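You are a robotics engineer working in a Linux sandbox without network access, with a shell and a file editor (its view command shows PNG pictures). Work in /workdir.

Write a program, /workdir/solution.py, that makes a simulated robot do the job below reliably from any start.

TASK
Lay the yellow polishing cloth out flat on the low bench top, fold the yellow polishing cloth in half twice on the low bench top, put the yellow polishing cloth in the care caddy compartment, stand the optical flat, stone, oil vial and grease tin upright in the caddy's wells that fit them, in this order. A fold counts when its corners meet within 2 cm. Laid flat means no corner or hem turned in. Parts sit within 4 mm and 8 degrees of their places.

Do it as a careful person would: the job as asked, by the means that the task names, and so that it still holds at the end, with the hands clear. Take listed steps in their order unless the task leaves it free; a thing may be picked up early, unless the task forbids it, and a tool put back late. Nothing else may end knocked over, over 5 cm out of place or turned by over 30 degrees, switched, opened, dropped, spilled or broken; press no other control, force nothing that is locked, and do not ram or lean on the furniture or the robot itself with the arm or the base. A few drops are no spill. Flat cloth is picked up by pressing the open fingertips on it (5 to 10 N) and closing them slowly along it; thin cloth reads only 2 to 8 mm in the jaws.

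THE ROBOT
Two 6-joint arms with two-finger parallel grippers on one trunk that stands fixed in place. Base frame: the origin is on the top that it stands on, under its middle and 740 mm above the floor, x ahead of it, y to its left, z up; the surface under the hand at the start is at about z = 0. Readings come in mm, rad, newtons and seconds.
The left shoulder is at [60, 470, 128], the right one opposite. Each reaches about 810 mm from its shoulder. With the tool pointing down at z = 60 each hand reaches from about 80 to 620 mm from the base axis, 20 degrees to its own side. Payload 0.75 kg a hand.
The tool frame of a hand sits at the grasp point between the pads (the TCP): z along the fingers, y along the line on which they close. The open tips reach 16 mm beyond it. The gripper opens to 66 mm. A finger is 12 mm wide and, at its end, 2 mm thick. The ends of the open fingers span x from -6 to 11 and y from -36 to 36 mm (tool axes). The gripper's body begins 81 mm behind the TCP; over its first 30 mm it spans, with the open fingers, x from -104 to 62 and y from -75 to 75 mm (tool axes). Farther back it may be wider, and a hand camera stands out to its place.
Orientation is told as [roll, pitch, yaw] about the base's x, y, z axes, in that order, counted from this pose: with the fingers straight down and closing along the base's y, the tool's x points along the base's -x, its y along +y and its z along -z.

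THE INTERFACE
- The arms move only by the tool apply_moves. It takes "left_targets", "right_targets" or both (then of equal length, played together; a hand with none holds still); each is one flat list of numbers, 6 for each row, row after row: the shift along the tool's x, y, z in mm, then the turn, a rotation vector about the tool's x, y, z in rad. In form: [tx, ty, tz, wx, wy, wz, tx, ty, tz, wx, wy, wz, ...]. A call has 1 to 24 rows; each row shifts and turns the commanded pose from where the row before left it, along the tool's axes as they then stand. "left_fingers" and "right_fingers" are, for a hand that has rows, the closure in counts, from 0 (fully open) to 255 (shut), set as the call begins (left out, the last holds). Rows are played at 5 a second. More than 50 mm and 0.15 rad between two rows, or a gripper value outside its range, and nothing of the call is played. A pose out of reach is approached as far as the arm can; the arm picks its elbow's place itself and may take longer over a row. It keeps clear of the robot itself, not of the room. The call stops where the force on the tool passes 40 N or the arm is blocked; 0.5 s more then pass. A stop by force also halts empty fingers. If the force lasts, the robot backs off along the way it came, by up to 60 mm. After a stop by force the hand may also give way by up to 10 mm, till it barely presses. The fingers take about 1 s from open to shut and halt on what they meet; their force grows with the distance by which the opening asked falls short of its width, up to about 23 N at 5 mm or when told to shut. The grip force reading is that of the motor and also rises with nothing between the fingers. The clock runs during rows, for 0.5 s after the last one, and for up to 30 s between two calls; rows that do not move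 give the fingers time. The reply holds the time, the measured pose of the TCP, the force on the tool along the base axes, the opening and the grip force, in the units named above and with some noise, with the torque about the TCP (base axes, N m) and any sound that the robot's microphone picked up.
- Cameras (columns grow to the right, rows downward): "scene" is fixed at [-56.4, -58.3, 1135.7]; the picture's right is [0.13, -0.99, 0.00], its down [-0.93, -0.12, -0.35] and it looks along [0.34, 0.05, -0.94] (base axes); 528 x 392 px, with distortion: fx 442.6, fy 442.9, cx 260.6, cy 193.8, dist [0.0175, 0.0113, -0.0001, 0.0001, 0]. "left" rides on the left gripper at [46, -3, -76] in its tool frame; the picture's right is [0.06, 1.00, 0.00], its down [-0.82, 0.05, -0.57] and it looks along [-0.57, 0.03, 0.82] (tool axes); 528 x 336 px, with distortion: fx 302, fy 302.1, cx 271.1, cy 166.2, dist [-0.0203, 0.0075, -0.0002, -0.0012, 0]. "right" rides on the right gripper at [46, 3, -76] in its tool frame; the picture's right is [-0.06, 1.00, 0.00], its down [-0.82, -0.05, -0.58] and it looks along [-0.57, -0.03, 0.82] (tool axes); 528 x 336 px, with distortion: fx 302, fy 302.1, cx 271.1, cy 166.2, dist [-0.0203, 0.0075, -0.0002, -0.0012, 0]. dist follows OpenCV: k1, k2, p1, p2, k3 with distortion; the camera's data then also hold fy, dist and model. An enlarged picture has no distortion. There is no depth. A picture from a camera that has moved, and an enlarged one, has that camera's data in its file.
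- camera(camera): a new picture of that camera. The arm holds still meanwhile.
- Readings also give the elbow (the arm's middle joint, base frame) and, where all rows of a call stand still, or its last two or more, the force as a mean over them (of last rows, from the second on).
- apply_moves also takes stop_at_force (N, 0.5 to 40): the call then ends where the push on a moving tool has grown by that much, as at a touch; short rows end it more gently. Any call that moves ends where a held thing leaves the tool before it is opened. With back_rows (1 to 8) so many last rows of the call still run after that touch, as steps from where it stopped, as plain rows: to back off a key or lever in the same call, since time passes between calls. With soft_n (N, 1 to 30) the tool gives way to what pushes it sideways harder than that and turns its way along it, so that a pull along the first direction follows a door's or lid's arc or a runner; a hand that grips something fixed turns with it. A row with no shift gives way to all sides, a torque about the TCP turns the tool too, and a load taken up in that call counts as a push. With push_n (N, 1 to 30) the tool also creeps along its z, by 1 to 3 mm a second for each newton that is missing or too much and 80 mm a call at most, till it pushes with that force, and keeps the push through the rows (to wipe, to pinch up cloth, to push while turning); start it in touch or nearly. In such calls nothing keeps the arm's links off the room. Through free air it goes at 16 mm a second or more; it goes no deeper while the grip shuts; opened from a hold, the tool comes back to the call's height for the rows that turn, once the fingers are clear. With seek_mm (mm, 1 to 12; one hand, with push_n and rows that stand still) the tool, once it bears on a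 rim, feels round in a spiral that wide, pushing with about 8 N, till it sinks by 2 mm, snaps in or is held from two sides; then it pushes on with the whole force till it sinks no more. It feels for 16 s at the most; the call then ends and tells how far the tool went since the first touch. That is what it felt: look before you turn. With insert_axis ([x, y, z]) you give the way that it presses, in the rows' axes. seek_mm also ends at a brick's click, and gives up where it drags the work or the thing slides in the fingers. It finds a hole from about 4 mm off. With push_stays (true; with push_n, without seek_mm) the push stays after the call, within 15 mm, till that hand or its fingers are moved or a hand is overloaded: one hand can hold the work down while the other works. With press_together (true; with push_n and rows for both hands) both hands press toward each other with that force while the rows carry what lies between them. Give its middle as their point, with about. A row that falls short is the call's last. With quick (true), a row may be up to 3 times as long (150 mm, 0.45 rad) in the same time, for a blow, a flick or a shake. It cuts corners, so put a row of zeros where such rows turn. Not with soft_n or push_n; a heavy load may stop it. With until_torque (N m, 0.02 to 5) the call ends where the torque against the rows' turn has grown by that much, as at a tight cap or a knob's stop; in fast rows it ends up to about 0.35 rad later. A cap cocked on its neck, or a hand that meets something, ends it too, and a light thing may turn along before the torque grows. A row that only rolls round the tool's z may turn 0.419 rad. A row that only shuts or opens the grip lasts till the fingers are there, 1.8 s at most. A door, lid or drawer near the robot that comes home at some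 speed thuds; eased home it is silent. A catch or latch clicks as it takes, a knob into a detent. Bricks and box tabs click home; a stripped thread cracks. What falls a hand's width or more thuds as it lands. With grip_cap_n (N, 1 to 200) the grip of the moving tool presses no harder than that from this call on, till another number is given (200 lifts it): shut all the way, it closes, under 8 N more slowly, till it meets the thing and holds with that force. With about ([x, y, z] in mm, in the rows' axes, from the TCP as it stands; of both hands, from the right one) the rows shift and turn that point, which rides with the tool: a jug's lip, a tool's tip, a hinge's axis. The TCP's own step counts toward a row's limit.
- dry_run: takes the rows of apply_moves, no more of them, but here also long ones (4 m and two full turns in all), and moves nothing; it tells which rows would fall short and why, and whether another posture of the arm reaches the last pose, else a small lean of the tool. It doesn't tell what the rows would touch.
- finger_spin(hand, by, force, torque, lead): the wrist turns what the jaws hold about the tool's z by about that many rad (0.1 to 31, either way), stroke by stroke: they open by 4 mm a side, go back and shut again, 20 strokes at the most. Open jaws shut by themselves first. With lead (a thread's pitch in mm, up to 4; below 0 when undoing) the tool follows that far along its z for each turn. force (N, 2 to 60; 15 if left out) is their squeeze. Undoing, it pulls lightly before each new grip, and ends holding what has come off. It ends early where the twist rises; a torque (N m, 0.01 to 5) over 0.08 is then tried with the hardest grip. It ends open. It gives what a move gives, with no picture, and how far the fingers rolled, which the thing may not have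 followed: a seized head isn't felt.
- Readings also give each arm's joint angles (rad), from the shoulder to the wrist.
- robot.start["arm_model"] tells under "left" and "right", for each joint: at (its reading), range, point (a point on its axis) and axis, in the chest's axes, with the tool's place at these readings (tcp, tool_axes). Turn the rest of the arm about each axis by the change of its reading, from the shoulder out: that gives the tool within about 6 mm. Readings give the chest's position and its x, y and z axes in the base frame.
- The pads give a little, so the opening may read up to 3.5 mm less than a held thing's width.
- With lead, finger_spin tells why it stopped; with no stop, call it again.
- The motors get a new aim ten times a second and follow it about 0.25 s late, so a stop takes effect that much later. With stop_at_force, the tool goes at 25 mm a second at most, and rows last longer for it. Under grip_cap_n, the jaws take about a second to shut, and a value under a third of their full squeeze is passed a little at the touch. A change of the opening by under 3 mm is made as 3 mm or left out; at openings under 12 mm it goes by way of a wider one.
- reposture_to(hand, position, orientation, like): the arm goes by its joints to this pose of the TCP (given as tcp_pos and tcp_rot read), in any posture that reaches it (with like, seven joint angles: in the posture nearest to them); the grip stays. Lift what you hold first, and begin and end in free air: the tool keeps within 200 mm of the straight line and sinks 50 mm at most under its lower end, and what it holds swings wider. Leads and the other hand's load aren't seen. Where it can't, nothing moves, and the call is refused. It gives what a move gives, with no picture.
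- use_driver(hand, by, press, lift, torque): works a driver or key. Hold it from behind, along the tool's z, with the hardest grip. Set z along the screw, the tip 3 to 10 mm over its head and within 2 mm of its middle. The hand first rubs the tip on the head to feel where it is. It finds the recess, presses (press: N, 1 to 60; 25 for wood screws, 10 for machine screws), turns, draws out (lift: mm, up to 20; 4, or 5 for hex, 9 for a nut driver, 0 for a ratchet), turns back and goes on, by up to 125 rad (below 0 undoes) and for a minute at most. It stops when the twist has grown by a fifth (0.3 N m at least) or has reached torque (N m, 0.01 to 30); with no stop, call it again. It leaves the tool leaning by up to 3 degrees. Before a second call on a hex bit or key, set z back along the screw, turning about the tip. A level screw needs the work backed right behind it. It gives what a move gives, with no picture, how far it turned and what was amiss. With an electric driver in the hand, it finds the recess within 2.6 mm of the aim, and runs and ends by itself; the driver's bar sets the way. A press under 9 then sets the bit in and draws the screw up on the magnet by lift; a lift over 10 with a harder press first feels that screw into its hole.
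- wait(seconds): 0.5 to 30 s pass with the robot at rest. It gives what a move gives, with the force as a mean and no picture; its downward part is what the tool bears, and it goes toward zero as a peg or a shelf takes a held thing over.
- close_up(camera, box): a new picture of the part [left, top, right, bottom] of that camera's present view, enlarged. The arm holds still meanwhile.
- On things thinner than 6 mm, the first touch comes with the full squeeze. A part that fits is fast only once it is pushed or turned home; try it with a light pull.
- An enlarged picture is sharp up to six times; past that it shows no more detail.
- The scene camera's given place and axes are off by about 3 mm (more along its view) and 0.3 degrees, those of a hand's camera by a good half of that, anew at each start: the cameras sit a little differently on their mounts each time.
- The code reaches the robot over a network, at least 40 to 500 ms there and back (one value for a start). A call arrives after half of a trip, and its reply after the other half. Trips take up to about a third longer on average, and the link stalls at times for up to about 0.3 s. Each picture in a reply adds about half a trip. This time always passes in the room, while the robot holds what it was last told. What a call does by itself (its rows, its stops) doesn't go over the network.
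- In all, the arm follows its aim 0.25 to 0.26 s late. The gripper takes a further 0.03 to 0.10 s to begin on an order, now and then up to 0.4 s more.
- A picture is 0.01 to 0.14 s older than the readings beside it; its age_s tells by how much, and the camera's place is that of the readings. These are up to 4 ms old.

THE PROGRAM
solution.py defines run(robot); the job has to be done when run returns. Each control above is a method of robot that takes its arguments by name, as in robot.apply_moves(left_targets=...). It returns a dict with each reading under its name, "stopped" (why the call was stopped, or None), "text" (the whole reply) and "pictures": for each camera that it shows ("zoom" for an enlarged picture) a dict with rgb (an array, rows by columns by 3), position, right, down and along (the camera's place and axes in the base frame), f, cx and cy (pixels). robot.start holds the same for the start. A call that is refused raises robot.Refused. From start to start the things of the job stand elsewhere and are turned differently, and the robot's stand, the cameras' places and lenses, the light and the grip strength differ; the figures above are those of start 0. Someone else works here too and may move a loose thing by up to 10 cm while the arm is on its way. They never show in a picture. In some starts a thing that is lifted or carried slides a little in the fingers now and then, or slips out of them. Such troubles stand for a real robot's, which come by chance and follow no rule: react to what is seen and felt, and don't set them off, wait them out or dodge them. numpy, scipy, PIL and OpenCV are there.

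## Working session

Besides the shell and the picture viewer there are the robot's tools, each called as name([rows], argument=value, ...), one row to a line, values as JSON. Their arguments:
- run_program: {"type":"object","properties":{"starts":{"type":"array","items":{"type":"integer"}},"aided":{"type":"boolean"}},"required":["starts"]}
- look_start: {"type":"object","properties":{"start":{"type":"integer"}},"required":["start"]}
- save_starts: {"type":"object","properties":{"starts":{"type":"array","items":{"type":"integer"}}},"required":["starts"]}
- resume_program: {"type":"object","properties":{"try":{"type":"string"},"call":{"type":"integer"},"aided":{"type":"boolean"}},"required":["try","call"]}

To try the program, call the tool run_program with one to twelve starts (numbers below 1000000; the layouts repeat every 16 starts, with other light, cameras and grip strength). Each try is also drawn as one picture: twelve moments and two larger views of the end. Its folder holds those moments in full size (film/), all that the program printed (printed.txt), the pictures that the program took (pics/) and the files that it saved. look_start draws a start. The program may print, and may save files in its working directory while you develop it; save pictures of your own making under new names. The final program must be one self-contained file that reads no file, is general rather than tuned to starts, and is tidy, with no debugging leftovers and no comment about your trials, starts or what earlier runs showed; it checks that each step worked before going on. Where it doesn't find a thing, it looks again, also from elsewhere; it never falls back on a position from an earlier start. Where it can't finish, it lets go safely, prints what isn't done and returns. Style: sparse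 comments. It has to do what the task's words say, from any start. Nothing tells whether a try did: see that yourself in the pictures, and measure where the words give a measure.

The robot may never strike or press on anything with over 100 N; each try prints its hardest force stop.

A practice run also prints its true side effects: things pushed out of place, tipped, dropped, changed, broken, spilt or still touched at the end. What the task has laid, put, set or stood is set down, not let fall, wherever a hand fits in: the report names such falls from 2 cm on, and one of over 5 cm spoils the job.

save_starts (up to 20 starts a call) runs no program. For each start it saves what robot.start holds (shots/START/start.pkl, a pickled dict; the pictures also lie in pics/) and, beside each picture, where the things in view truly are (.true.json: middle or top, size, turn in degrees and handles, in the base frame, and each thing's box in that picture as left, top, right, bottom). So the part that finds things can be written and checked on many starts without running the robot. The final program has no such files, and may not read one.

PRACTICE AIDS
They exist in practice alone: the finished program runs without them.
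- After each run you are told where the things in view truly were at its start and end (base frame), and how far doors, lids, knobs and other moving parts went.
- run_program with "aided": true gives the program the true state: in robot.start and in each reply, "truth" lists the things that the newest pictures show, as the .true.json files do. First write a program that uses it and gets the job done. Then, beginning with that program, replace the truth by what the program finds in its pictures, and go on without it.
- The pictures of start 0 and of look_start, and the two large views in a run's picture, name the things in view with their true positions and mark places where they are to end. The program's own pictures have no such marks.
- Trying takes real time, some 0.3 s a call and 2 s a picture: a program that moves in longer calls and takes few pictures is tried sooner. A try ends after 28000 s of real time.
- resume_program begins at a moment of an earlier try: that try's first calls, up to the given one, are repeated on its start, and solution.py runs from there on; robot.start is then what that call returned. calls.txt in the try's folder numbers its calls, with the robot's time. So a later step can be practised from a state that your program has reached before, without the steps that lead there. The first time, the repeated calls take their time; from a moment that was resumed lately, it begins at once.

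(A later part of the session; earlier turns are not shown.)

View /workdir/dev/m.png

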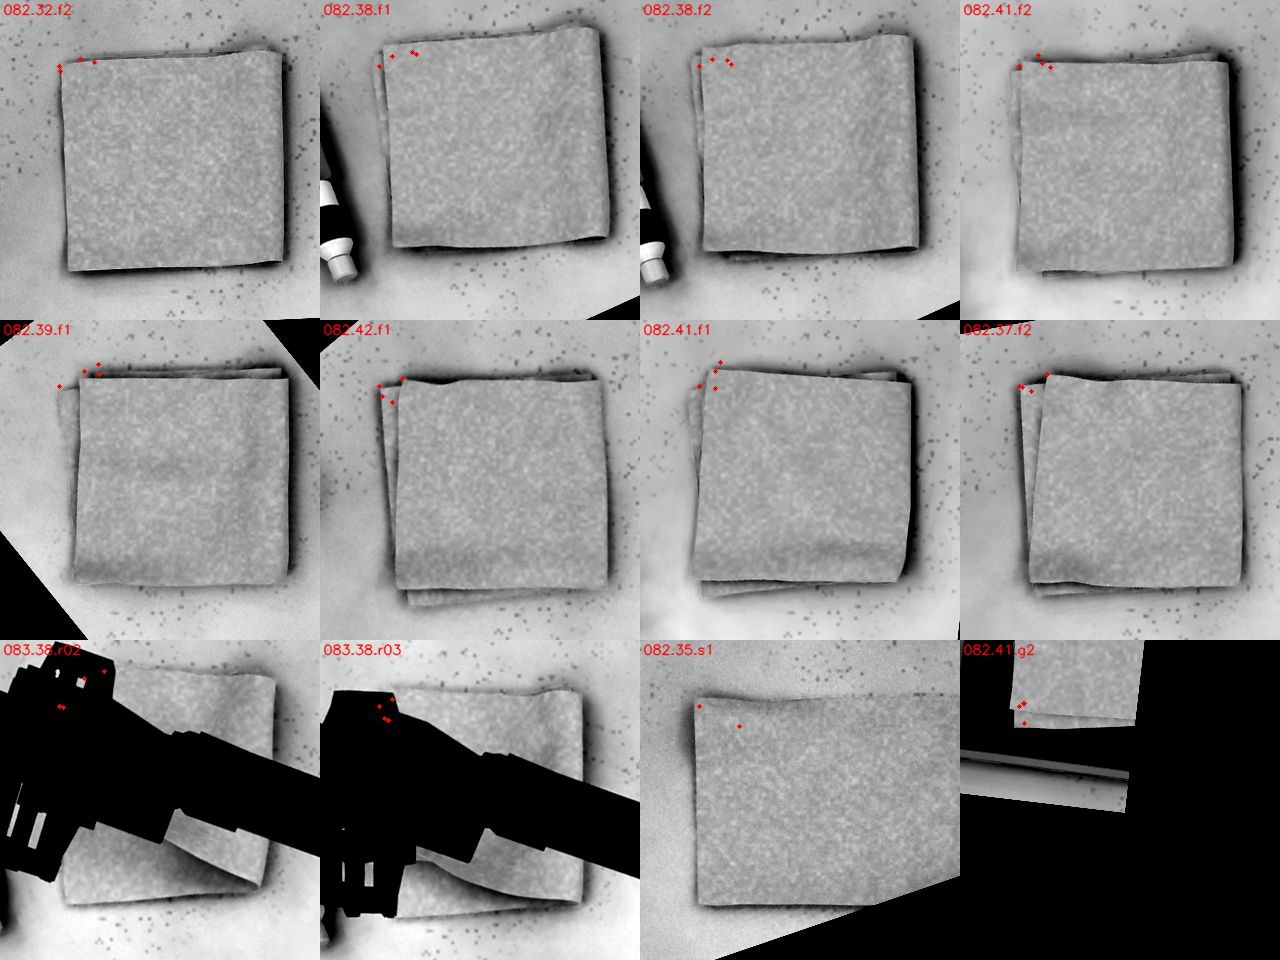

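```bash
cd /workdir; ls exp | tr '\n' ' '; for f in $(ls exp/e[2-5]*.py); do echo "$f: $(grep '^def \|^    def ' $f | grep -v 'def main' | sed 's/ *def //; s/:.*//' | tr '\n' ' ')"; done | cut -c1-200; ls runs/082_start41/pics | awk -F_ '$1>=780 && $1<=787' | tr '\n' ' '
```

```text
count.txt dbg.py e10.py e11.py e12.py e13.py e14.py e15.py e16.py e17.py e18.py e19.py e2.py e20.py e21.py e22.py e23.py e24.py e25.py e26.py e27.py e28.py e29.py e3.py e30.py e31.py e32.py e33.py e34.py e35.py e36.py e37.py e4.py e40.py e41.py e42.py e43.py e44.py e45.py e46.py e47.py e48.py e49.py e5.py e50.py e51.py e52.py e53.py e54.py e55.py e56.py e57.py e58.py e6.py e7.py e8.py e9.py var.txt exp/e2.py: run(robot) go(h,T) 
exp/e20.py: press(rig,goals,opening,push) rect(cloth,name) run(robot) 
exp/e21.py: run(robot) 
exp/e22.py: tilt(rig,h) press(rig,goals,opening,push,**o) rect(cloth,name) quad(sh) fold1(cloth,V) st(places) fold2(cloth,V) run(robot) 
exp/e23.py: run(robot) 
exp/e24.py: run(robot) 
exp/e25.py: rect(cloth,name) peek(rig,h,p,name,size=264) run(robot) 
exp/e26.py: rect(cloth,name) st(rig,name) run(robot) 
exp/e27.py: run(robot) 
exp/e28.py: rect(cloth,name) st(rig,name) corner_pose(tip,yaw,k) run(robot) 
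exp/e29.py: run(robot) snap(z) 
exp/e3.py: run(robot) 
exp/e30.py: corner_pose(tip,yaw,k) run(robot) 
exp/e31.py: strip(cloth) run(robot) 
exp/e32.py: quad(sh) run(robot) 
exp/e33.py: run(robot) rows(Ts) 
exp/e34.py: run(robot) 
exp/e35.py: run(robot) 
exp/e36.py: run(robot) 
exp/e37.py: run(robot) call(name,**a) 
exp/e4.py: run(robot) 
exp/e40.py: aside(bench, cloth) run(robot) 
exp/e41.py: aside(bench, cloth) run(robot) 
exp/e42.py: aside(bench, cloth) run(robot) 
exp/e43.py: run(robot) 
exp/e44.py: run(robot) P(a, rise, slack) say(n) 
exp/e45.py: run(robot) P(a, rise, slack, lean=0.0) say(n) 
exp/e46.py: aside(bench, cloth) run(robot) 
exp/e47.py: aside(bench, cloth) report(rig) 
exp/e48.py: setup(robot, RUN) R(across) say(cmd) 
exp/e49.py: setup(robot, RUN) 
exp/e5.py: run(robot) 
exp/e50.py: setup(robot, RUN) 
exp/e51.py: 
exp/e52.py: st(rig, name) aside(bench, cloth) one_roll(rig, bench, cloth, v, corner, tag) trial(rig, bench, cloth, Q, rng, n) dbg_state(cloth, *a) 
exp/e53.py: st(rig, name) report() 
exp/e54.py: st(rig, name) report() 
exp/e55.py: st(rig, name) report() 
exp/e56.py: dbg_state(cloth, *a) dbg_done(rig, name) 
exp/e57.py: dbg_state(cloth, *a) 
exp/e58.py: begin(robot, V) P(name) arc(rig, start, end, table) 
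781_scene.json 781_scene.png 783_scene.json 783_scene.png 
```

```bash
cd /workdir; wc -l src/*.py; cat build.py; cat src/00_base.py src/10_rig.py
```

```text
   285 src/00_base.py
   307 src/10_rig.py
   302 src/20_see.py
   220 src/25_parts.py
   232 src/30_job.py
   599 src/40_cloth.py
   324 src/50_parts.py
    76 src/60_run.py
  2345 total
import sys,glob
parts=sorted(glob.glob('/workdir/src/*.py'))
s=''.join(open(p).read() for p in parts)
if len(sys.argv)>1:
    s+='\n\n'+open('/workdir/exp/dbg.py').read()+'\n\n'+open(sys.argv[1]).read()
open('/workdir/solution.py','w').write(s)
compile(s,'solution.py','exec')
import copy
import itertools
import math

import cv2
import numpy as np
from scipy import ndimage, optimize
from scipy.spatial.transform import Rotation

HANDS = ("left", "right")
UP = np.array([0.0, 0.0, 1.0])
DOWN_AXES = np.diag([-1.0, 1.0, -1.0])
FULL_OPEN = 66.0
FINGER_END = np.array([2.5, 0.0, 16.0])


class Failed(Exception):
    pass


def other(hand):
    return HANDS[1 - HANDS.index(hand)]


# ---------------------------------------------------------------- geometry

def vec(*a):
    return np.array(a, float)


def norm(v):
    return float(np.linalg.norm(v))


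def unit(v):
    return np.asarray(v, float) / max(norm(v), 1e-9)


def at(p, z):
    return vec(p[0], p[1], z)


def heading(a):
    return vec(math.cos(a), math.sin(a), 0.0)


def bearing(v):
    return math.atan2(v[1], v[0])


def wrap(a, period=2 * math.pi):
    return (a + period / 2) % period - period / 2


def turn(v):
    return cv2.Rodrigues(np.asarray(v, float))[0]


def turn_of(R):
    return Rotation.from_matrix(R).as_rotvec()


def pose(p, R):
    T = np.eye(4)
    T[:3, :3], T[:3, 3] = R, p
    return T


def inv(T):
    return pose(-T[:3, :3].T @ T[:3, 3], T[:3, :3].T)


def apply(T, P):
    return np.asarray(P, float) @ T[:3, :3].T + T[:3, 3]


def shifted(T, d):
    return pose(T[:3, 3] + d, T[:3, :3])


def pointing_down(yaw=0.0, lean=(0.0, 0.0)):
    """Tool axes turned by yaw, the fingers then leaning toward the level vector lean (rad)."""
    return turn([lean[1], -lean[0], 0.0]) @ turn([0.0, 0.0, yaw]) @ DOWN_AXES


def between(A, B, s):
    w = turn_of(A[:3, :3].T @ B[:3, :3])
    return pose(A[:3, 3] + s * (B[:3, 3] - A[:3, 3]), A[:3, :3] @ turn(s * w))


# ---------------------------------------------------------------- cameras

class View:
    hidden, floor = None, -np.inf

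    def __init__(self, pic):
        self.rgb = np.ascontiguousarray(pic["rgb"])
        self.h, self.w = self.rgb.shape[:2]
        self.K = np.array([[pic["f"], 0, pic["cx"]], [0, pic.get("fy", pic["f"]), pic["cy"]], [0, 0, 1.0]])
        if pic.get("dist") is not None:
            self.rgb = cv2.undistort(self.rgb, self.K, np.asarray(pic["dist"], float))
        u, _, v = np.linalg.svd(np.column_stack([pic["right"], pic["down"], pic["along"]]))
        self.T = pose(pic["position"], u @ v)

    @property
    def eye(self):
        return self.T[:3, 3]

    def scale(self, P):
        """Pixels to the millimetre at this point."""
        return self.K[0, 0] / max((P - self.eye) @ self.T[:3, 2], 30.0)

    def shows(self, uv):
        inside = ((uv > 3) & (uv < [self.w - 4, self.h - 4])).all(1)
        if self.hidden is not None:
            inside[inside] = ~self.hidden[uv[inside, 1].astype(int), uv[inside, 0].astype(int)]
        return inside

    def project(self, P):
        c = (np.asarray(P, float) - self.eye) @ self.T[:3, :3]
        return (c / np.maximum(c[..., 2:], 1e-3) @ self.K.T)[..., :2]

    def rays(self, uv):
        uv = np.asarray(uv, float)
        return np.concatenate([uv, np.ones(uv.shape[:-1] + (1,))], -1) @ np.linalg.inv(self.K).T @ self.T[:3, :3].T

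    def on_level(self, uv, z=0.0):
        d = self.rays(uv)
        return self.eye + d * ((z - self.eye[2]) / np.minimum(d[..., 2:], -1e-3))

    def homography(self, z=0.0):
        R = self.T[:3, :3].T
        return self.K @ np.column_stack([R[:, 0], R[:, 1], R @ (z * UP - self.eye)])


class Grid:
    """A top view: rows run along x, columns along y."""

    def __init__(self, lo, hi, cell=1.0):
        self.lo, self.cell = np.array(lo[:2], float), cell
        self.shape = tuple(int(n) for n in np.ceil((np.array(hi[:2]) - self.lo) / cell))
        self.A = np.array([[0, cell, self.lo[0]], [cell, 0, self.lo[1]], [0, 0, 1.0]])

    def to_world(self, cr):
        return np.asarray(cr, float)[..., ::-1] * self.cell + self.lo

    def to_cell(self, P):
        return ((np.asarray(P, float)[..., :2] - self.lo) / self.cell)[..., ::-1]

    def points(self):
        return self.to_world(np.stack(np.meshgrid(np.arange(self.shape[1]), np.arange(self.shape[0])), -1))

    def warp(self, view, image, z=0.0):
        return cv2.warpPerspective(image, view.homography(z) @ self.A, self.shape[::-1],
                                   flags=cv2.INTER_LINEAR | cv2.WARP_INVERSE_MAP)

    def sample(self, image, P, outside=0.0):
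        cr = self.to_cell(P)
        return ndimage.map_coordinates(image, [cr[..., 1], cr[..., 0]], order=1, cval=outside, output=float)

    def fill(self, polygon, image=None):
        image = np.zeros(self.shape, np.uint8) if image is None else image
        return cv2.fillPoly(image, [np.round(self.to_cell(polygon) * 8).astype(np.int32)], 1, shift=3)


def disc(radius):
    n = 2 * int(round(radius)) + 1
    return cv2.getStructuringElement(cv2.MORPH_ELLIPSE, (n, n))


class Speckles:
    """The bench top's grain as the scene camera sees it; a hand camera finds its place on it."""

    def __init__(self, views, grid):
        self.grid = grid
        self.map, self.known = np.zeros(grid.shape, np.float32), np.zeros(grid.shape, bool)
        for view in views:
            grain, ok = self.grain(view, grid, view.rgb)
            self.map[ok] = grain[ok]
            self.known |= ok

    @staticmethod
    def grain(view, grid, rgb):
        top = grid.warp(view, rgb).astype(np.float32)
        grey = top.mean(2) + 1
        if not (grey > 5).any():
            return np.zeros(grid.shape, np.float32), np.zeros(grid.shape, bool)
        ok = (grey > 0.55 * np.percentile(grey[grey > 5], 85)) & (np.ptp(top, axis=2) < 0.3 * grey)
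        d = np.dstack([grid.points() - view.eye[:2], np.full(grid.shape, -view.eye[2])])
        ok &= (d @ view.T[:3, 2] > 10) & ((d * d).sum(2) < 2.2 * view.eye[2] * view.K[0, 0])
        ok = cv2.erode(ok.astype(np.uint8), np.ones((13, 13), np.uint8)) > 0
        level = np.log(grey)
        fine = cv2.GaussianBlur(level, (0, 0), 0.9) - cv2.GaussianBlur(level, (0, 0), 2.5)
        return np.clip(fine, -0.06, 0.06) * ok, ok

    def matches(self, view, reach, half=18):
        """Rows of (x, y as the view places a patch; x, y where it lies on the map)."""
        c = self.grid.to_cell(view.on_level([view.w / 2, view.h / 4]))[::-1].round().astype(int)
        lo, hi = np.maximum(c - 260, 0), np.minimum(c + 260, self.grid.shape)
        if (hi - lo).min() < 2 * (half + reach) + 2:
            return np.zeros((0, 4))
        part = np.s_[lo[0]:hi[0], lo[1]:hi[1]]
        grid = Grid(self.grid.lo + lo, self.grid.lo + hi - 0.5)
        grain, ok = self.grain(view, grid, cv2.GaussianBlur(view.rgb, (0, 0), 0.8))
        ground, span = self.map[part], half + reach
        cover = cv2.blur((ok & self.known[part]).astype(np.float32), (2 * half, 2 * half))
        found = []
        for r, c in np.argwhere(cover[span:-span:12, span:-span:12] > 0.6) * 12 + span:
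            s = cv2.matchTemplate(ground[r - span:r + span, c - span:c + span],
                                  grain[r - half:r + half, c - half:c + half], cv2.TM_CCOEFF_NORMED)
            _, best, _, (j, i) = cv2.minMaxLoc(s)
            if best > 0.45 and 0 < i < 2 * reach and 0 < j < 2 * reach:
                peak = lambda a, b: 0.5 * (a - b) / (a - 2 * best + b - 1e-9)
                move = vec(j - reach + peak(s[i, j - 1], s[i, j + 1]), i - reach + peak(s[i - 1, j], s[i + 1, j]))
                found.append([*grid.to_world([c, r]), *grid.to_world(move + [c, r])])
        return np.array(found).reshape(-1, 4)


# ---------------------------------------------------------------- arms

class Arm:
    """Kinematics, and a fitted model of where the hand truly is when it reads a pose."""
    JOINTS = [0, 1, 3, 4, 5, 6]
    SPREAD = np.r_[0.01, 0.01, 0.01, 0.04, 0.04, 0.04, [3.0] * 3, [0.005] * 3, [1.5] * 3, [0.004] * 3]

    def __init__(self, model, chest):
        pick = lambda key: np.array([model[key][j] for j in self.JOINTS], float)
        q, points = pick("at"), pick("point") + chest
        self.limits, self.side, self.shoulder = pick("range"), pick("axis")[0][2], points[1]
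        upper = points[2] - self.shoulder
        self.upper, self.fore = norm(upper), norm(points[4] - points[2])
        self.hand = norm(model["tcp"] + chest - points[4])
        self.crook = math.atan2(upper @ heading(self.side * q[0]), upper[2]) - q[1]
        self.fit, self.doubt = np.zeros(len(self.SPREAD)), np.eye(len(self.SPREAD))

    def inverse(self, T):
        """Joint angles (elbow up, wrist bent down), and their axes and places."""
        wrist = T[:3, 3] - self.hand * T[:3, 2]
        w = wrist - self.shoulder
        d = np.clip(norm(w), 60.0, self.upper + self.fore - 0.01)
        swing = bearing(w)
        lift = math.atan2(math.hypot(w[0], w[1]), w[2])
        lift -= math.acos((self.upper ** 2 + d * d - self.fore ** 2) / (2 * self.upper * d))
        bend = math.pi - math.acos((self.upper ** 2 + self.fore ** 2 - d * d) / (2 * self.upper * self.fore))
        F = turn([0, 0, swing]) @ turn([0, lift + bend, 0])
        M = F.T @ T[:3, :3]
        roll, twist = math.atan2(M[1, 2], M[0, 2]), math.atan2(M[2, 1], -M[2, 0])
        pitch = math.acos(max(-1.0, min(1.0, M[2, 2])))
        q = vec(self.side * swing, lift - self.crook, bend + self.crook, self.side * roll, pitch, self.side * twist)
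        axes = np.array([UP, F[:, 1], F[:, 1], F[:, 2], F @ heading(roll + math.pi / 2), T[:3, 2]])
        return q, axes, np.array([self.shoulder, self.shoulder, wrist - self.fore * F[:, 2], wrist, wrist, wrist])

    def margin(self, T):
        """How far (rad) a pose is from joint ends, a stretched elbow, a straight wrist and the trunk."""
        q = self.inverse(T)[0]
        ends = min(np.min(q - self.limits[:, 0]), np.min(self.limits[:, 1] - q))
        inward = -np.sign(self.shoulder[1]) * self.side * q[0]
        return float(min(ends - 0.05, q[2] - self.crook - 0.35, q[4] - 0.2, 2.0 - abs(q[3]), 3 * (1.15 + inward), 3 * (1.28 - inward)))

    def sensitivity(self, T):
        _, axes, points = self.inverse(T)
        p, R, E, O = T[:3, 3], T[:3, :3], np.eye(3), np.zeros((3, 3))
        return np.block([[np.cross(axes, p - points).T, E, np.cross(E, p).T, R, O], [axes.T, O, E, O, R]]) * self.SPREAD

    def true(self, T, sign=1.0):
        e = sign * self.sensitivity(T) @ self.fit
        return pose(T[:3, 3] + e[:3], turn(e[3:]) @ T[:3, :3])

    def read(self, T):
        guess = self.true(T, -1.0)
        return guess @ inv(self.true(guess)) @ T

    def learn(self, T, error, spread):
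        J = self.sensitivity(T)
        S = J @ self.doubt @ J.T + spread + np.diag([0.5 ** 2] * 3 + [0.002 ** 2] * 3)
        miss = error - J @ self.fit
        if miss @ np.linalg.solve(S, miss) > 60:
            return False
        gain = self.doubt @ J.T @ np.linalg.inv(S)
        self.fit, self.doubt = self.fit + gain @ miss, self.doubt - gain @ J @ self.doubt
        return True

    def uncertainty(self, T):
        J = self.sensitivity(T)[:3]
        return math.sqrt(np.trace(J @ self.doubt @ J.T))


# ---------------------------------------------------------------- motion and looking

FELL_SHORT = "fell short"


class Rig:
    def __init__(self, robot):
        self.robot = robot
        self.state = dict(robot.start)
        chest = np.array(self.state["chest position"], float)
        self.arm = {h: Arm(robot.start["arm_model"][h], chest) for h in HANDS}
        self.white, self.scene_scale = None, 1.0
        self.scene = self.picture("scene")
        self.speckles = None
        self.mount_error = {h: np.zeros(3) for h in HANDS}

    def call(self, name, **args):
        try:
            reply = getattr(self.robot, name)(**args)
        except self.robot.Refused as refusal:
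            raise Failed("the robot refused a call: %s" % refusal) from None
        self.state.update({k: v for k, v in reply.items() if k != "pictures"})
        return reply

    def reading(self, hand):
        R = Rotation.from_euler("xyz", self.state[hand + "_tcp_rot"]).as_matrix() @ DOWN_AXES
        return pose(self.state[hand + "_tcp_pos"], R)

    def where(self, hand):
        return self.arm[hand].true(self.reading(hand))

    def width(self, hand):
        return self.state[hand + "_grip_width"]

    def force(self, hand):
        return np.array(self.state[hand + "_wrist_force"], float)

    def picture(self, camera):
        view = View(self.call("camera", camera=camera)["pictures"][camera])
        view.white = self.white if camera == "scene" and self.white is not None else white_of(view)
        view.T[2, 3] /= self.scene_scale if camera == "scene" else 1.0
        return view

    def close_up(self, box):
        view = View(self.call("close_up", camera="scene", box=[int(round(b)) for b in box])["pictures"]["zoom"])
        view.white = self.scene.white
        view.T[2, 3] /= self.scene_scale
        return view

    def zoom(self, points):
        """A close-up of the scene camera that holds these points."""
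        uv = self.scene.project(points)
        size = vec(self.scene.w, self.scene.h)
        half = size / 2 * np.clip((np.ptp(uv, axis=0) / size).max() + 0.01, 1 / 6, 1.0)
        mid = np.clip((uv.min(0) + uv.max(0)) / 2, half, size - half)
        return self.close_up([*(mid - half), *(mid + half)])

    def tiles(self, lo, hi, span=330.0):
        """Close-ups that cover this part of the bench, each about span mm wide."""
        size = vec(self.scene.w, self.scene.h)
        uv = self.scene.project(np.dstack([Grid(lo, np.add(hi, 20), 20).points()] * 2)[..., :3] * [1, 1, 0]).reshape(-1, 2)
        uv = uv[((uv > 0) & (uv < size)).all(1)]
        mid = at(np.add(lo, hi) / 2, 0)
        box = size * np.clip(span * self.scene.K[0, 0] / norm(mid - self.scene.eye) / size[0], 1 / 6, 1.0)
        counts = np.maximum(1, np.ceil((np.ptp(uv, axis=0) - 0.1 * box) / (0.9 * box))).astype(int)
        slack = np.minimum(np.ptp(uv, axis=0) - box, 0) / 2
        starts = [np.linspace(uv[:, k].min() + slack[k], uv[:, k].max() - box[k] - slack[k], counts[k]) for k in (0, 1)]
        views = []
        for corner in ((u, v) for v in starts[1] for u in starts[0]):
            corner = np.clip(corner, 0, size - box)
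            if ((uv > corner + 0.08 * box) & (uv < corner + 0.92 * box)).all(1).any():
                views.append(self.close_up([*corner, *(corner + box)]))
        return views

    def sight_fingers(self, hand):
        """Finds how the hand's camera truly sits, from where it sees the fingers' edges."""
        view = self.picture(hand)
        view.T = inv(self.reading(hand)) @ view.T
        P, D, half = [], [], self.width(hand) / 2 + 0.65
        for s in (-1, 1):
            rim = np.array([[14.1, half + 14.1, -14], [7.8, half + 2.1, 16], [7.8, half, 16],
                            [-2.1, half, 16], [-9.6, half + 1.2, -14]]) * [1, s, 1]
            for a, b in (rim[0:2], rim[2:4], rim[3:5]):
                marks = np.linspace(0.12, 0.88, 12)
                P += [a + (b - a) * t for t in marks]
                D += [s * unit(b - a)] * len(marks)
        P, D = np.array(P), np.array(D)
        x, share = fit_edges([view], lambda x, _: (P + x, D, np.tile(np.eye(3), (len(P), 1, 1))),
                             [0, 0, 0], [2, 2, 2], (5, 3, 1.5, 1), darker=True)
        if share > 0.7:
            self.mount_error[hand] = x
        return share > 0.7

    def look(self, hand, learn=True):
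        """A picture of the hand's camera, placed where it truly is."""
        view = self.picture(hand)
        T, arm = self.reading(hand), self.arm[hand]
        view.mount = shifted(inv(T) @ view.T, -self.mount_error[hand])
        view.T = view.mount
        view.hidden = fingers_in(view, self.width(hand))
        view.T = arm.true(T) @ view.mount
        view.fixed = bool(learn) and self.speckles is not None and self.locate(view, T, arm)
        view.T = arm.true(T) @ view.mount
        return view

    def locate(self, view, T, arm):
        x = arm.sensitivity(T) @ arm.fit
        for reach in (32, 8, 3) if arm.uncertainty(T) > 2.5 else (10, 3):
            m = self.speckles.matches(view, reach)
            if len(m) >= 12 and reach > 8:
                agree = cv2.estimateAffine2D(m[:, :2].copy(), m[:, 2:].copy(), ransacReprojThreshold=2.0)[1]
                m = m[agree.ravel() > 0]
            if len(m) < 12:
                return False
            uv = view.project(np.c_[m[:, :2], np.zeros(len(m))])

            def misses(x):
                view.T = pose(T[:3, 3] + x[:3], turn(x[3:]) @ T[:3, :3]) @ view.mount
                return np.r_[((view.on_level(uv)[:, :2] - m[:, 2:]) / 0.4).ravel(), x[:3] / 15, x[3:] / 0.1]

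            fit = optimize.least_squares(misses, x, loss="soft_l1", x_scale=[1, 1, 1, 0.01, 0.01, 0.01])
            x = fit.x
            misses(x)
        return len(m) >= 25 and arm.learn(T, x, 2 * np.linalg.inv(fit.jac.T @ fit.jac))

    def play(self, paths, fingers=None, **options):
        """Plays equally long lists of poses, one row each; returns why it stopped, if it did."""
        rows = {}
        for hand, path in paths.items():
            last, rows[hand] = self.reading(hand), []
            for T in path:
                if T is not None and self.arm[hand].margin(T) < -0.15:
                    raise Failed("the %s hand cannot reach %s" % (hand, T[:3, 3].round()))
                T = last if T is None else self.arm[hand].read(T)
                D = inv(last) @ T
                rows[hand].append([*D[:3, 3], *turn_of(D[:3, :3])])
                last = T
        for i in range(0, len(next(iter(rows.values()))), 24):
            args = {h + "_targets": [round(float(x), 5) for r in rows[h][i:i + 24] for x in r] for h in rows}
            for hand, opening in (fingers or {}).items():
                args[hand + "_fingers"] = int(np.clip(round(255 * (1 - opening / FULL_OPEN)), 0, 255))
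            stopped = self.call("apply_moves", **args, **options)["stopped"]
            if stopped:
                return stopped
            for hand, path in paths.items():
                T = path[min(i + 23, len(path) - 1)]
                if T is not None and not options and norm(T[:3, 3] - self.where(hand)[:3, 3]) > 35:
                    return FELL_SHORT
        return None

    def follow(self, ways, step=40.0, twist=0.13, fingers=None, **options):
        """Moves through way points (equally many for each hand) at up to step mm a row."""
        last = {h: self.where(h) for h in ways}
        paths = {h: [] for h in ways}
        for goals in zip(*ways.values()):
            goals = dict(zip(ways, goals))
            gaps = [inv(last[h]) @ goals[h] for h in ways]
            n = max(1, *(math.ceil(max(norm(D[:3, 3]) / step, norm(turn_of(D[:3, :3])) / twist)) for D in gaps))
            for h in ways:
                paths[h] += [between(last[h], goals[h], (i + 1) / n) for i in range(n)]
            last = goals
        return self.play(paths, fingers, **options)

    def lower(self, goals, heights, up=UP, **options):
        """Comes down on the goals in stages, aiming anew each time, as the joints lag."""
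        for z in heights:
            stopped = self.follow({h: [shifted(T, z * up)] for h, T in goals.items()}, 13.0, **options)
            if stopped:
                return stopped
        return None

    def grip(self, openings, rows=5, **options):
        return self.play({h: [None] * rows for h in openings}, openings, **options)

    def press(self, paths, force, fingers=None):
        """Plays rows while the fingertips bear straight down on the bench; leaning hands take turns."""
        if all(self.where(h)[2, 2] < -0.99 for h in paths):
            return self.play(paths, fingers, push_n=force)
        for h, path in paths.items():
            self.play({h: path}, fingers and {h: fingers[h]}, push_n=force, insert_axis=(-self.where(h)[2, :3]).tolist())

    def swing(self, hand, A, B, count=12):
        """Way points from A to B that turn about the shoulder and keep the wrist within its range."""
        arm = self.arm[hand]
        c = at(arm.shoulder, 0)
        spin = lambda angle: pose(c - turn([0, 0, angle]) @ c, turn([0, 0, angle]))
        ends = []
        for T in (A, B):
            angle = bearing(T[:3, 3] - arm.hand * T[:3, 2] - c)
            roll = arm.side * arm.inverse(T)[0][5]
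            ends.append((angle, roll, spin(-angle) @ T @ pose(0, turn([0, 0, -roll]))))
        (a, r, A0), (b, s, B0) = ends
        return [spin(a + (b - a) * t) @ between(A0, B0, t) @ pose(0, turn([0, 0, r + (s - r) * t]))
                for t in np.linspace(0, 1, count + 1)[1:]]

    def within_reach(self, hand, T):
        """The pose, drawn toward the shoulder if it lies too far out, and forward if too near the trunk."""
        arm = self.arm[hand]
        forward = heading(np.sign(arm.shoulder[1]) * (math.pi / 2 - 1.29))
        T = shifted(T, forward * max(0.0, (arm.shoulder + arm.hand * T[:3, 2] - T[:3, 3]) @ forward))
        w = T[:3, 3] - arm.hand * T[:3, 2] - arm.shoulder
        most = (arm.upper + arm.fore) * math.cos(0.19)
        if norm(w) <= most:
            return T
        flat = math.hypot(w[0], w[1])
        return shifted(T, at(w, 0) * (math.sqrt(max(most ** 2 - w[2] ** 2, 1.0)) / flat - 1))

    def eased(self, hand, T):
        """The pose brought within reach, and leaning no more than the wrist allows there."""
        lean = np.cross(T[:3, 2], -UP)
        options = [self.within_reach(hand, pose(T[:3, 3], turn(s * lean) @ T[:3, :3])) for s in np.linspace(0, 1, 6)]
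        return next((B for B in options if self.arm[hand].margin(B) > 0), options[0])

    def route(self, goals, height):
        """Way points up to the height, across, and down to the goals; two hands keep a gap while they turn."""
        ends = [{h: self.where(h) for h in HANDS}, {**{h: self.where(h) for h in HANDS}, **goals}]
        ways = {}
        for hand, B in goals.items():
            high = []
            for end in ends:
                gap = at(end[hand][:3, 3] - end[other(hand)][:3, 3], 0)
                aside = unit(gap) * np.clip((300 - norm(gap)) / 2, 0, 70) * (len(goals) > 1)
                high.append(shifted(end[hand], aside + UP * max(0.0, height - end[hand][2, 3])))
            A = ends[0][hand]
            far = norm((B - A)[:2, 3]) + 300 * norm(turn_of(A[:3, :3].T @ B[:3, :3])) > 15
            way = [shifted(A, UP * (high[0] - A)[2, 3]), high[0]] + self.swing(hand, *high, count=6) if far else [A] * 8
            way.append(shifted(B, UP * (way[-1] - B)[2, 3] * far))
            ways[hand] = [self.eased(hand, T) if far else T for T in way] + [B]
        return ways

    def detour(self, hand, way):
        """Goes by the joints to the end of a way that the wrist cannot follow."""
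        arm = self.arm[hand]
        try:
            self.follow({hand: way[:1]})
        except Failed:
            pass
        T = arm.read(way[-2] if arm.margin(way[-2]) > 0 else way[-1])
        return self.call("reposture_to", hand=hand, position=T[:3, 3].tolist(), like=np.insert(arm.inverse(T)[0], 2, 0).tolist(),
                         orientation=Rotation.from_matrix(T[:3, :3] @ DOWN_AXES).as_euler("xyz").tolist())["stopped"]

    def travel(self, goals, height=150.0, step=44.0, fingers=None):
        for _ in range(3):
            ways = self.route(goals, height)
            try:
                stopped = (self.follow({h: way[:-2] for h, way in ways.items()}, step, fingers=fingers)
                           or self.follow({h: way[-2:] for h, way in ways.items()}, step))
            except Failed as e:
                log("detour", e)
                stopped = any([self.detour(h, way) for h, way in ways.items()]) or self.follow(
                    {h: way[-1:] for h, way in ways.items()}, step, fingers=fingers)
            if not stopped and all(norm(B[:3, 3] - self.where(h)[:3, 3]) < 25 for h, B in goals.items()):
                return
            log("travel", stopped, {h: (B[:3, 3], self.where(h)[:3, 3]) for h, B in goals.items()})
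            height += 30
        raise Failed("a hand did not get to its place")

    def park(self, *hands):
        goals = {}
        for hand in hands or HANDS:
            arm = self.arm[hand]
            out = -1.05 * arm.side
            goals[hand] = pose(at(arm.shoulder + 290 * heading(out), 250), pointing_down(out))
        goals = {h: T for h, T in goals.items() if norm(T[:3, 3] - self.where(h)[:3, 3]) > 30}
        if goals:
            self.travel(goals, 200.0)


def fingers_in(view, opening):
    """Where the fingers hide the view of a hand's camera, which is placed in the tool's frame."""
    hidden = np.zeros((view.h, view.w), np.uint8)
    for s in (-1, 1):
        finger = [[x + np.sign(x) * 0.24 * d, s * (opening / 2 + t * (2.5 + 0.42 * d)), FINGER_END[2] - d]
                  for d in (0, 68) for x in (-2.5, 8.0) for t in (0, 1)]
        cv2.fillConvexPoly(hidden, cv2.convexHull(view.project(finger).round().astype(np.int32)), 1)
    return cv2.dilate(hidden, disc(4)) > 0


def tip_pose(tip, R):
    return pose(tip - R @ FINGER_END, R)


def tip_of(T):
    return apply(T, FINGER_END)


def leaning(yaw, lean):
    """Tool axes whose closing line stays level while the fingers lean toward the yaw."""
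    return pointing_down(yaw, heading(yaw)[:2] * lean)


def stretch_to(arm, tip, R, most=575.0):
    """The pose with its fingertips at tip, leaning as far as the arm's reach demands."""
    forward = heading(np.sign(arm.shoulder[1]) * (math.pi / 2 - 1.23))
    for _ in range(70):
        T = tip_pose(tip, R)
        w = T[:3, 3] - arm.hand * T[:3, 2] - arm.shoulder
        if w @ forward < 0:
            way = -forward
        elif norm(w) > most or (w[2] > 250 and arm.inverse(T)[0][4] > 2.0):
            way = unit(at(w, 0))
        else:
            break
        R = turn(np.cross(way, UP) * 0.025) @ R
    return T
```

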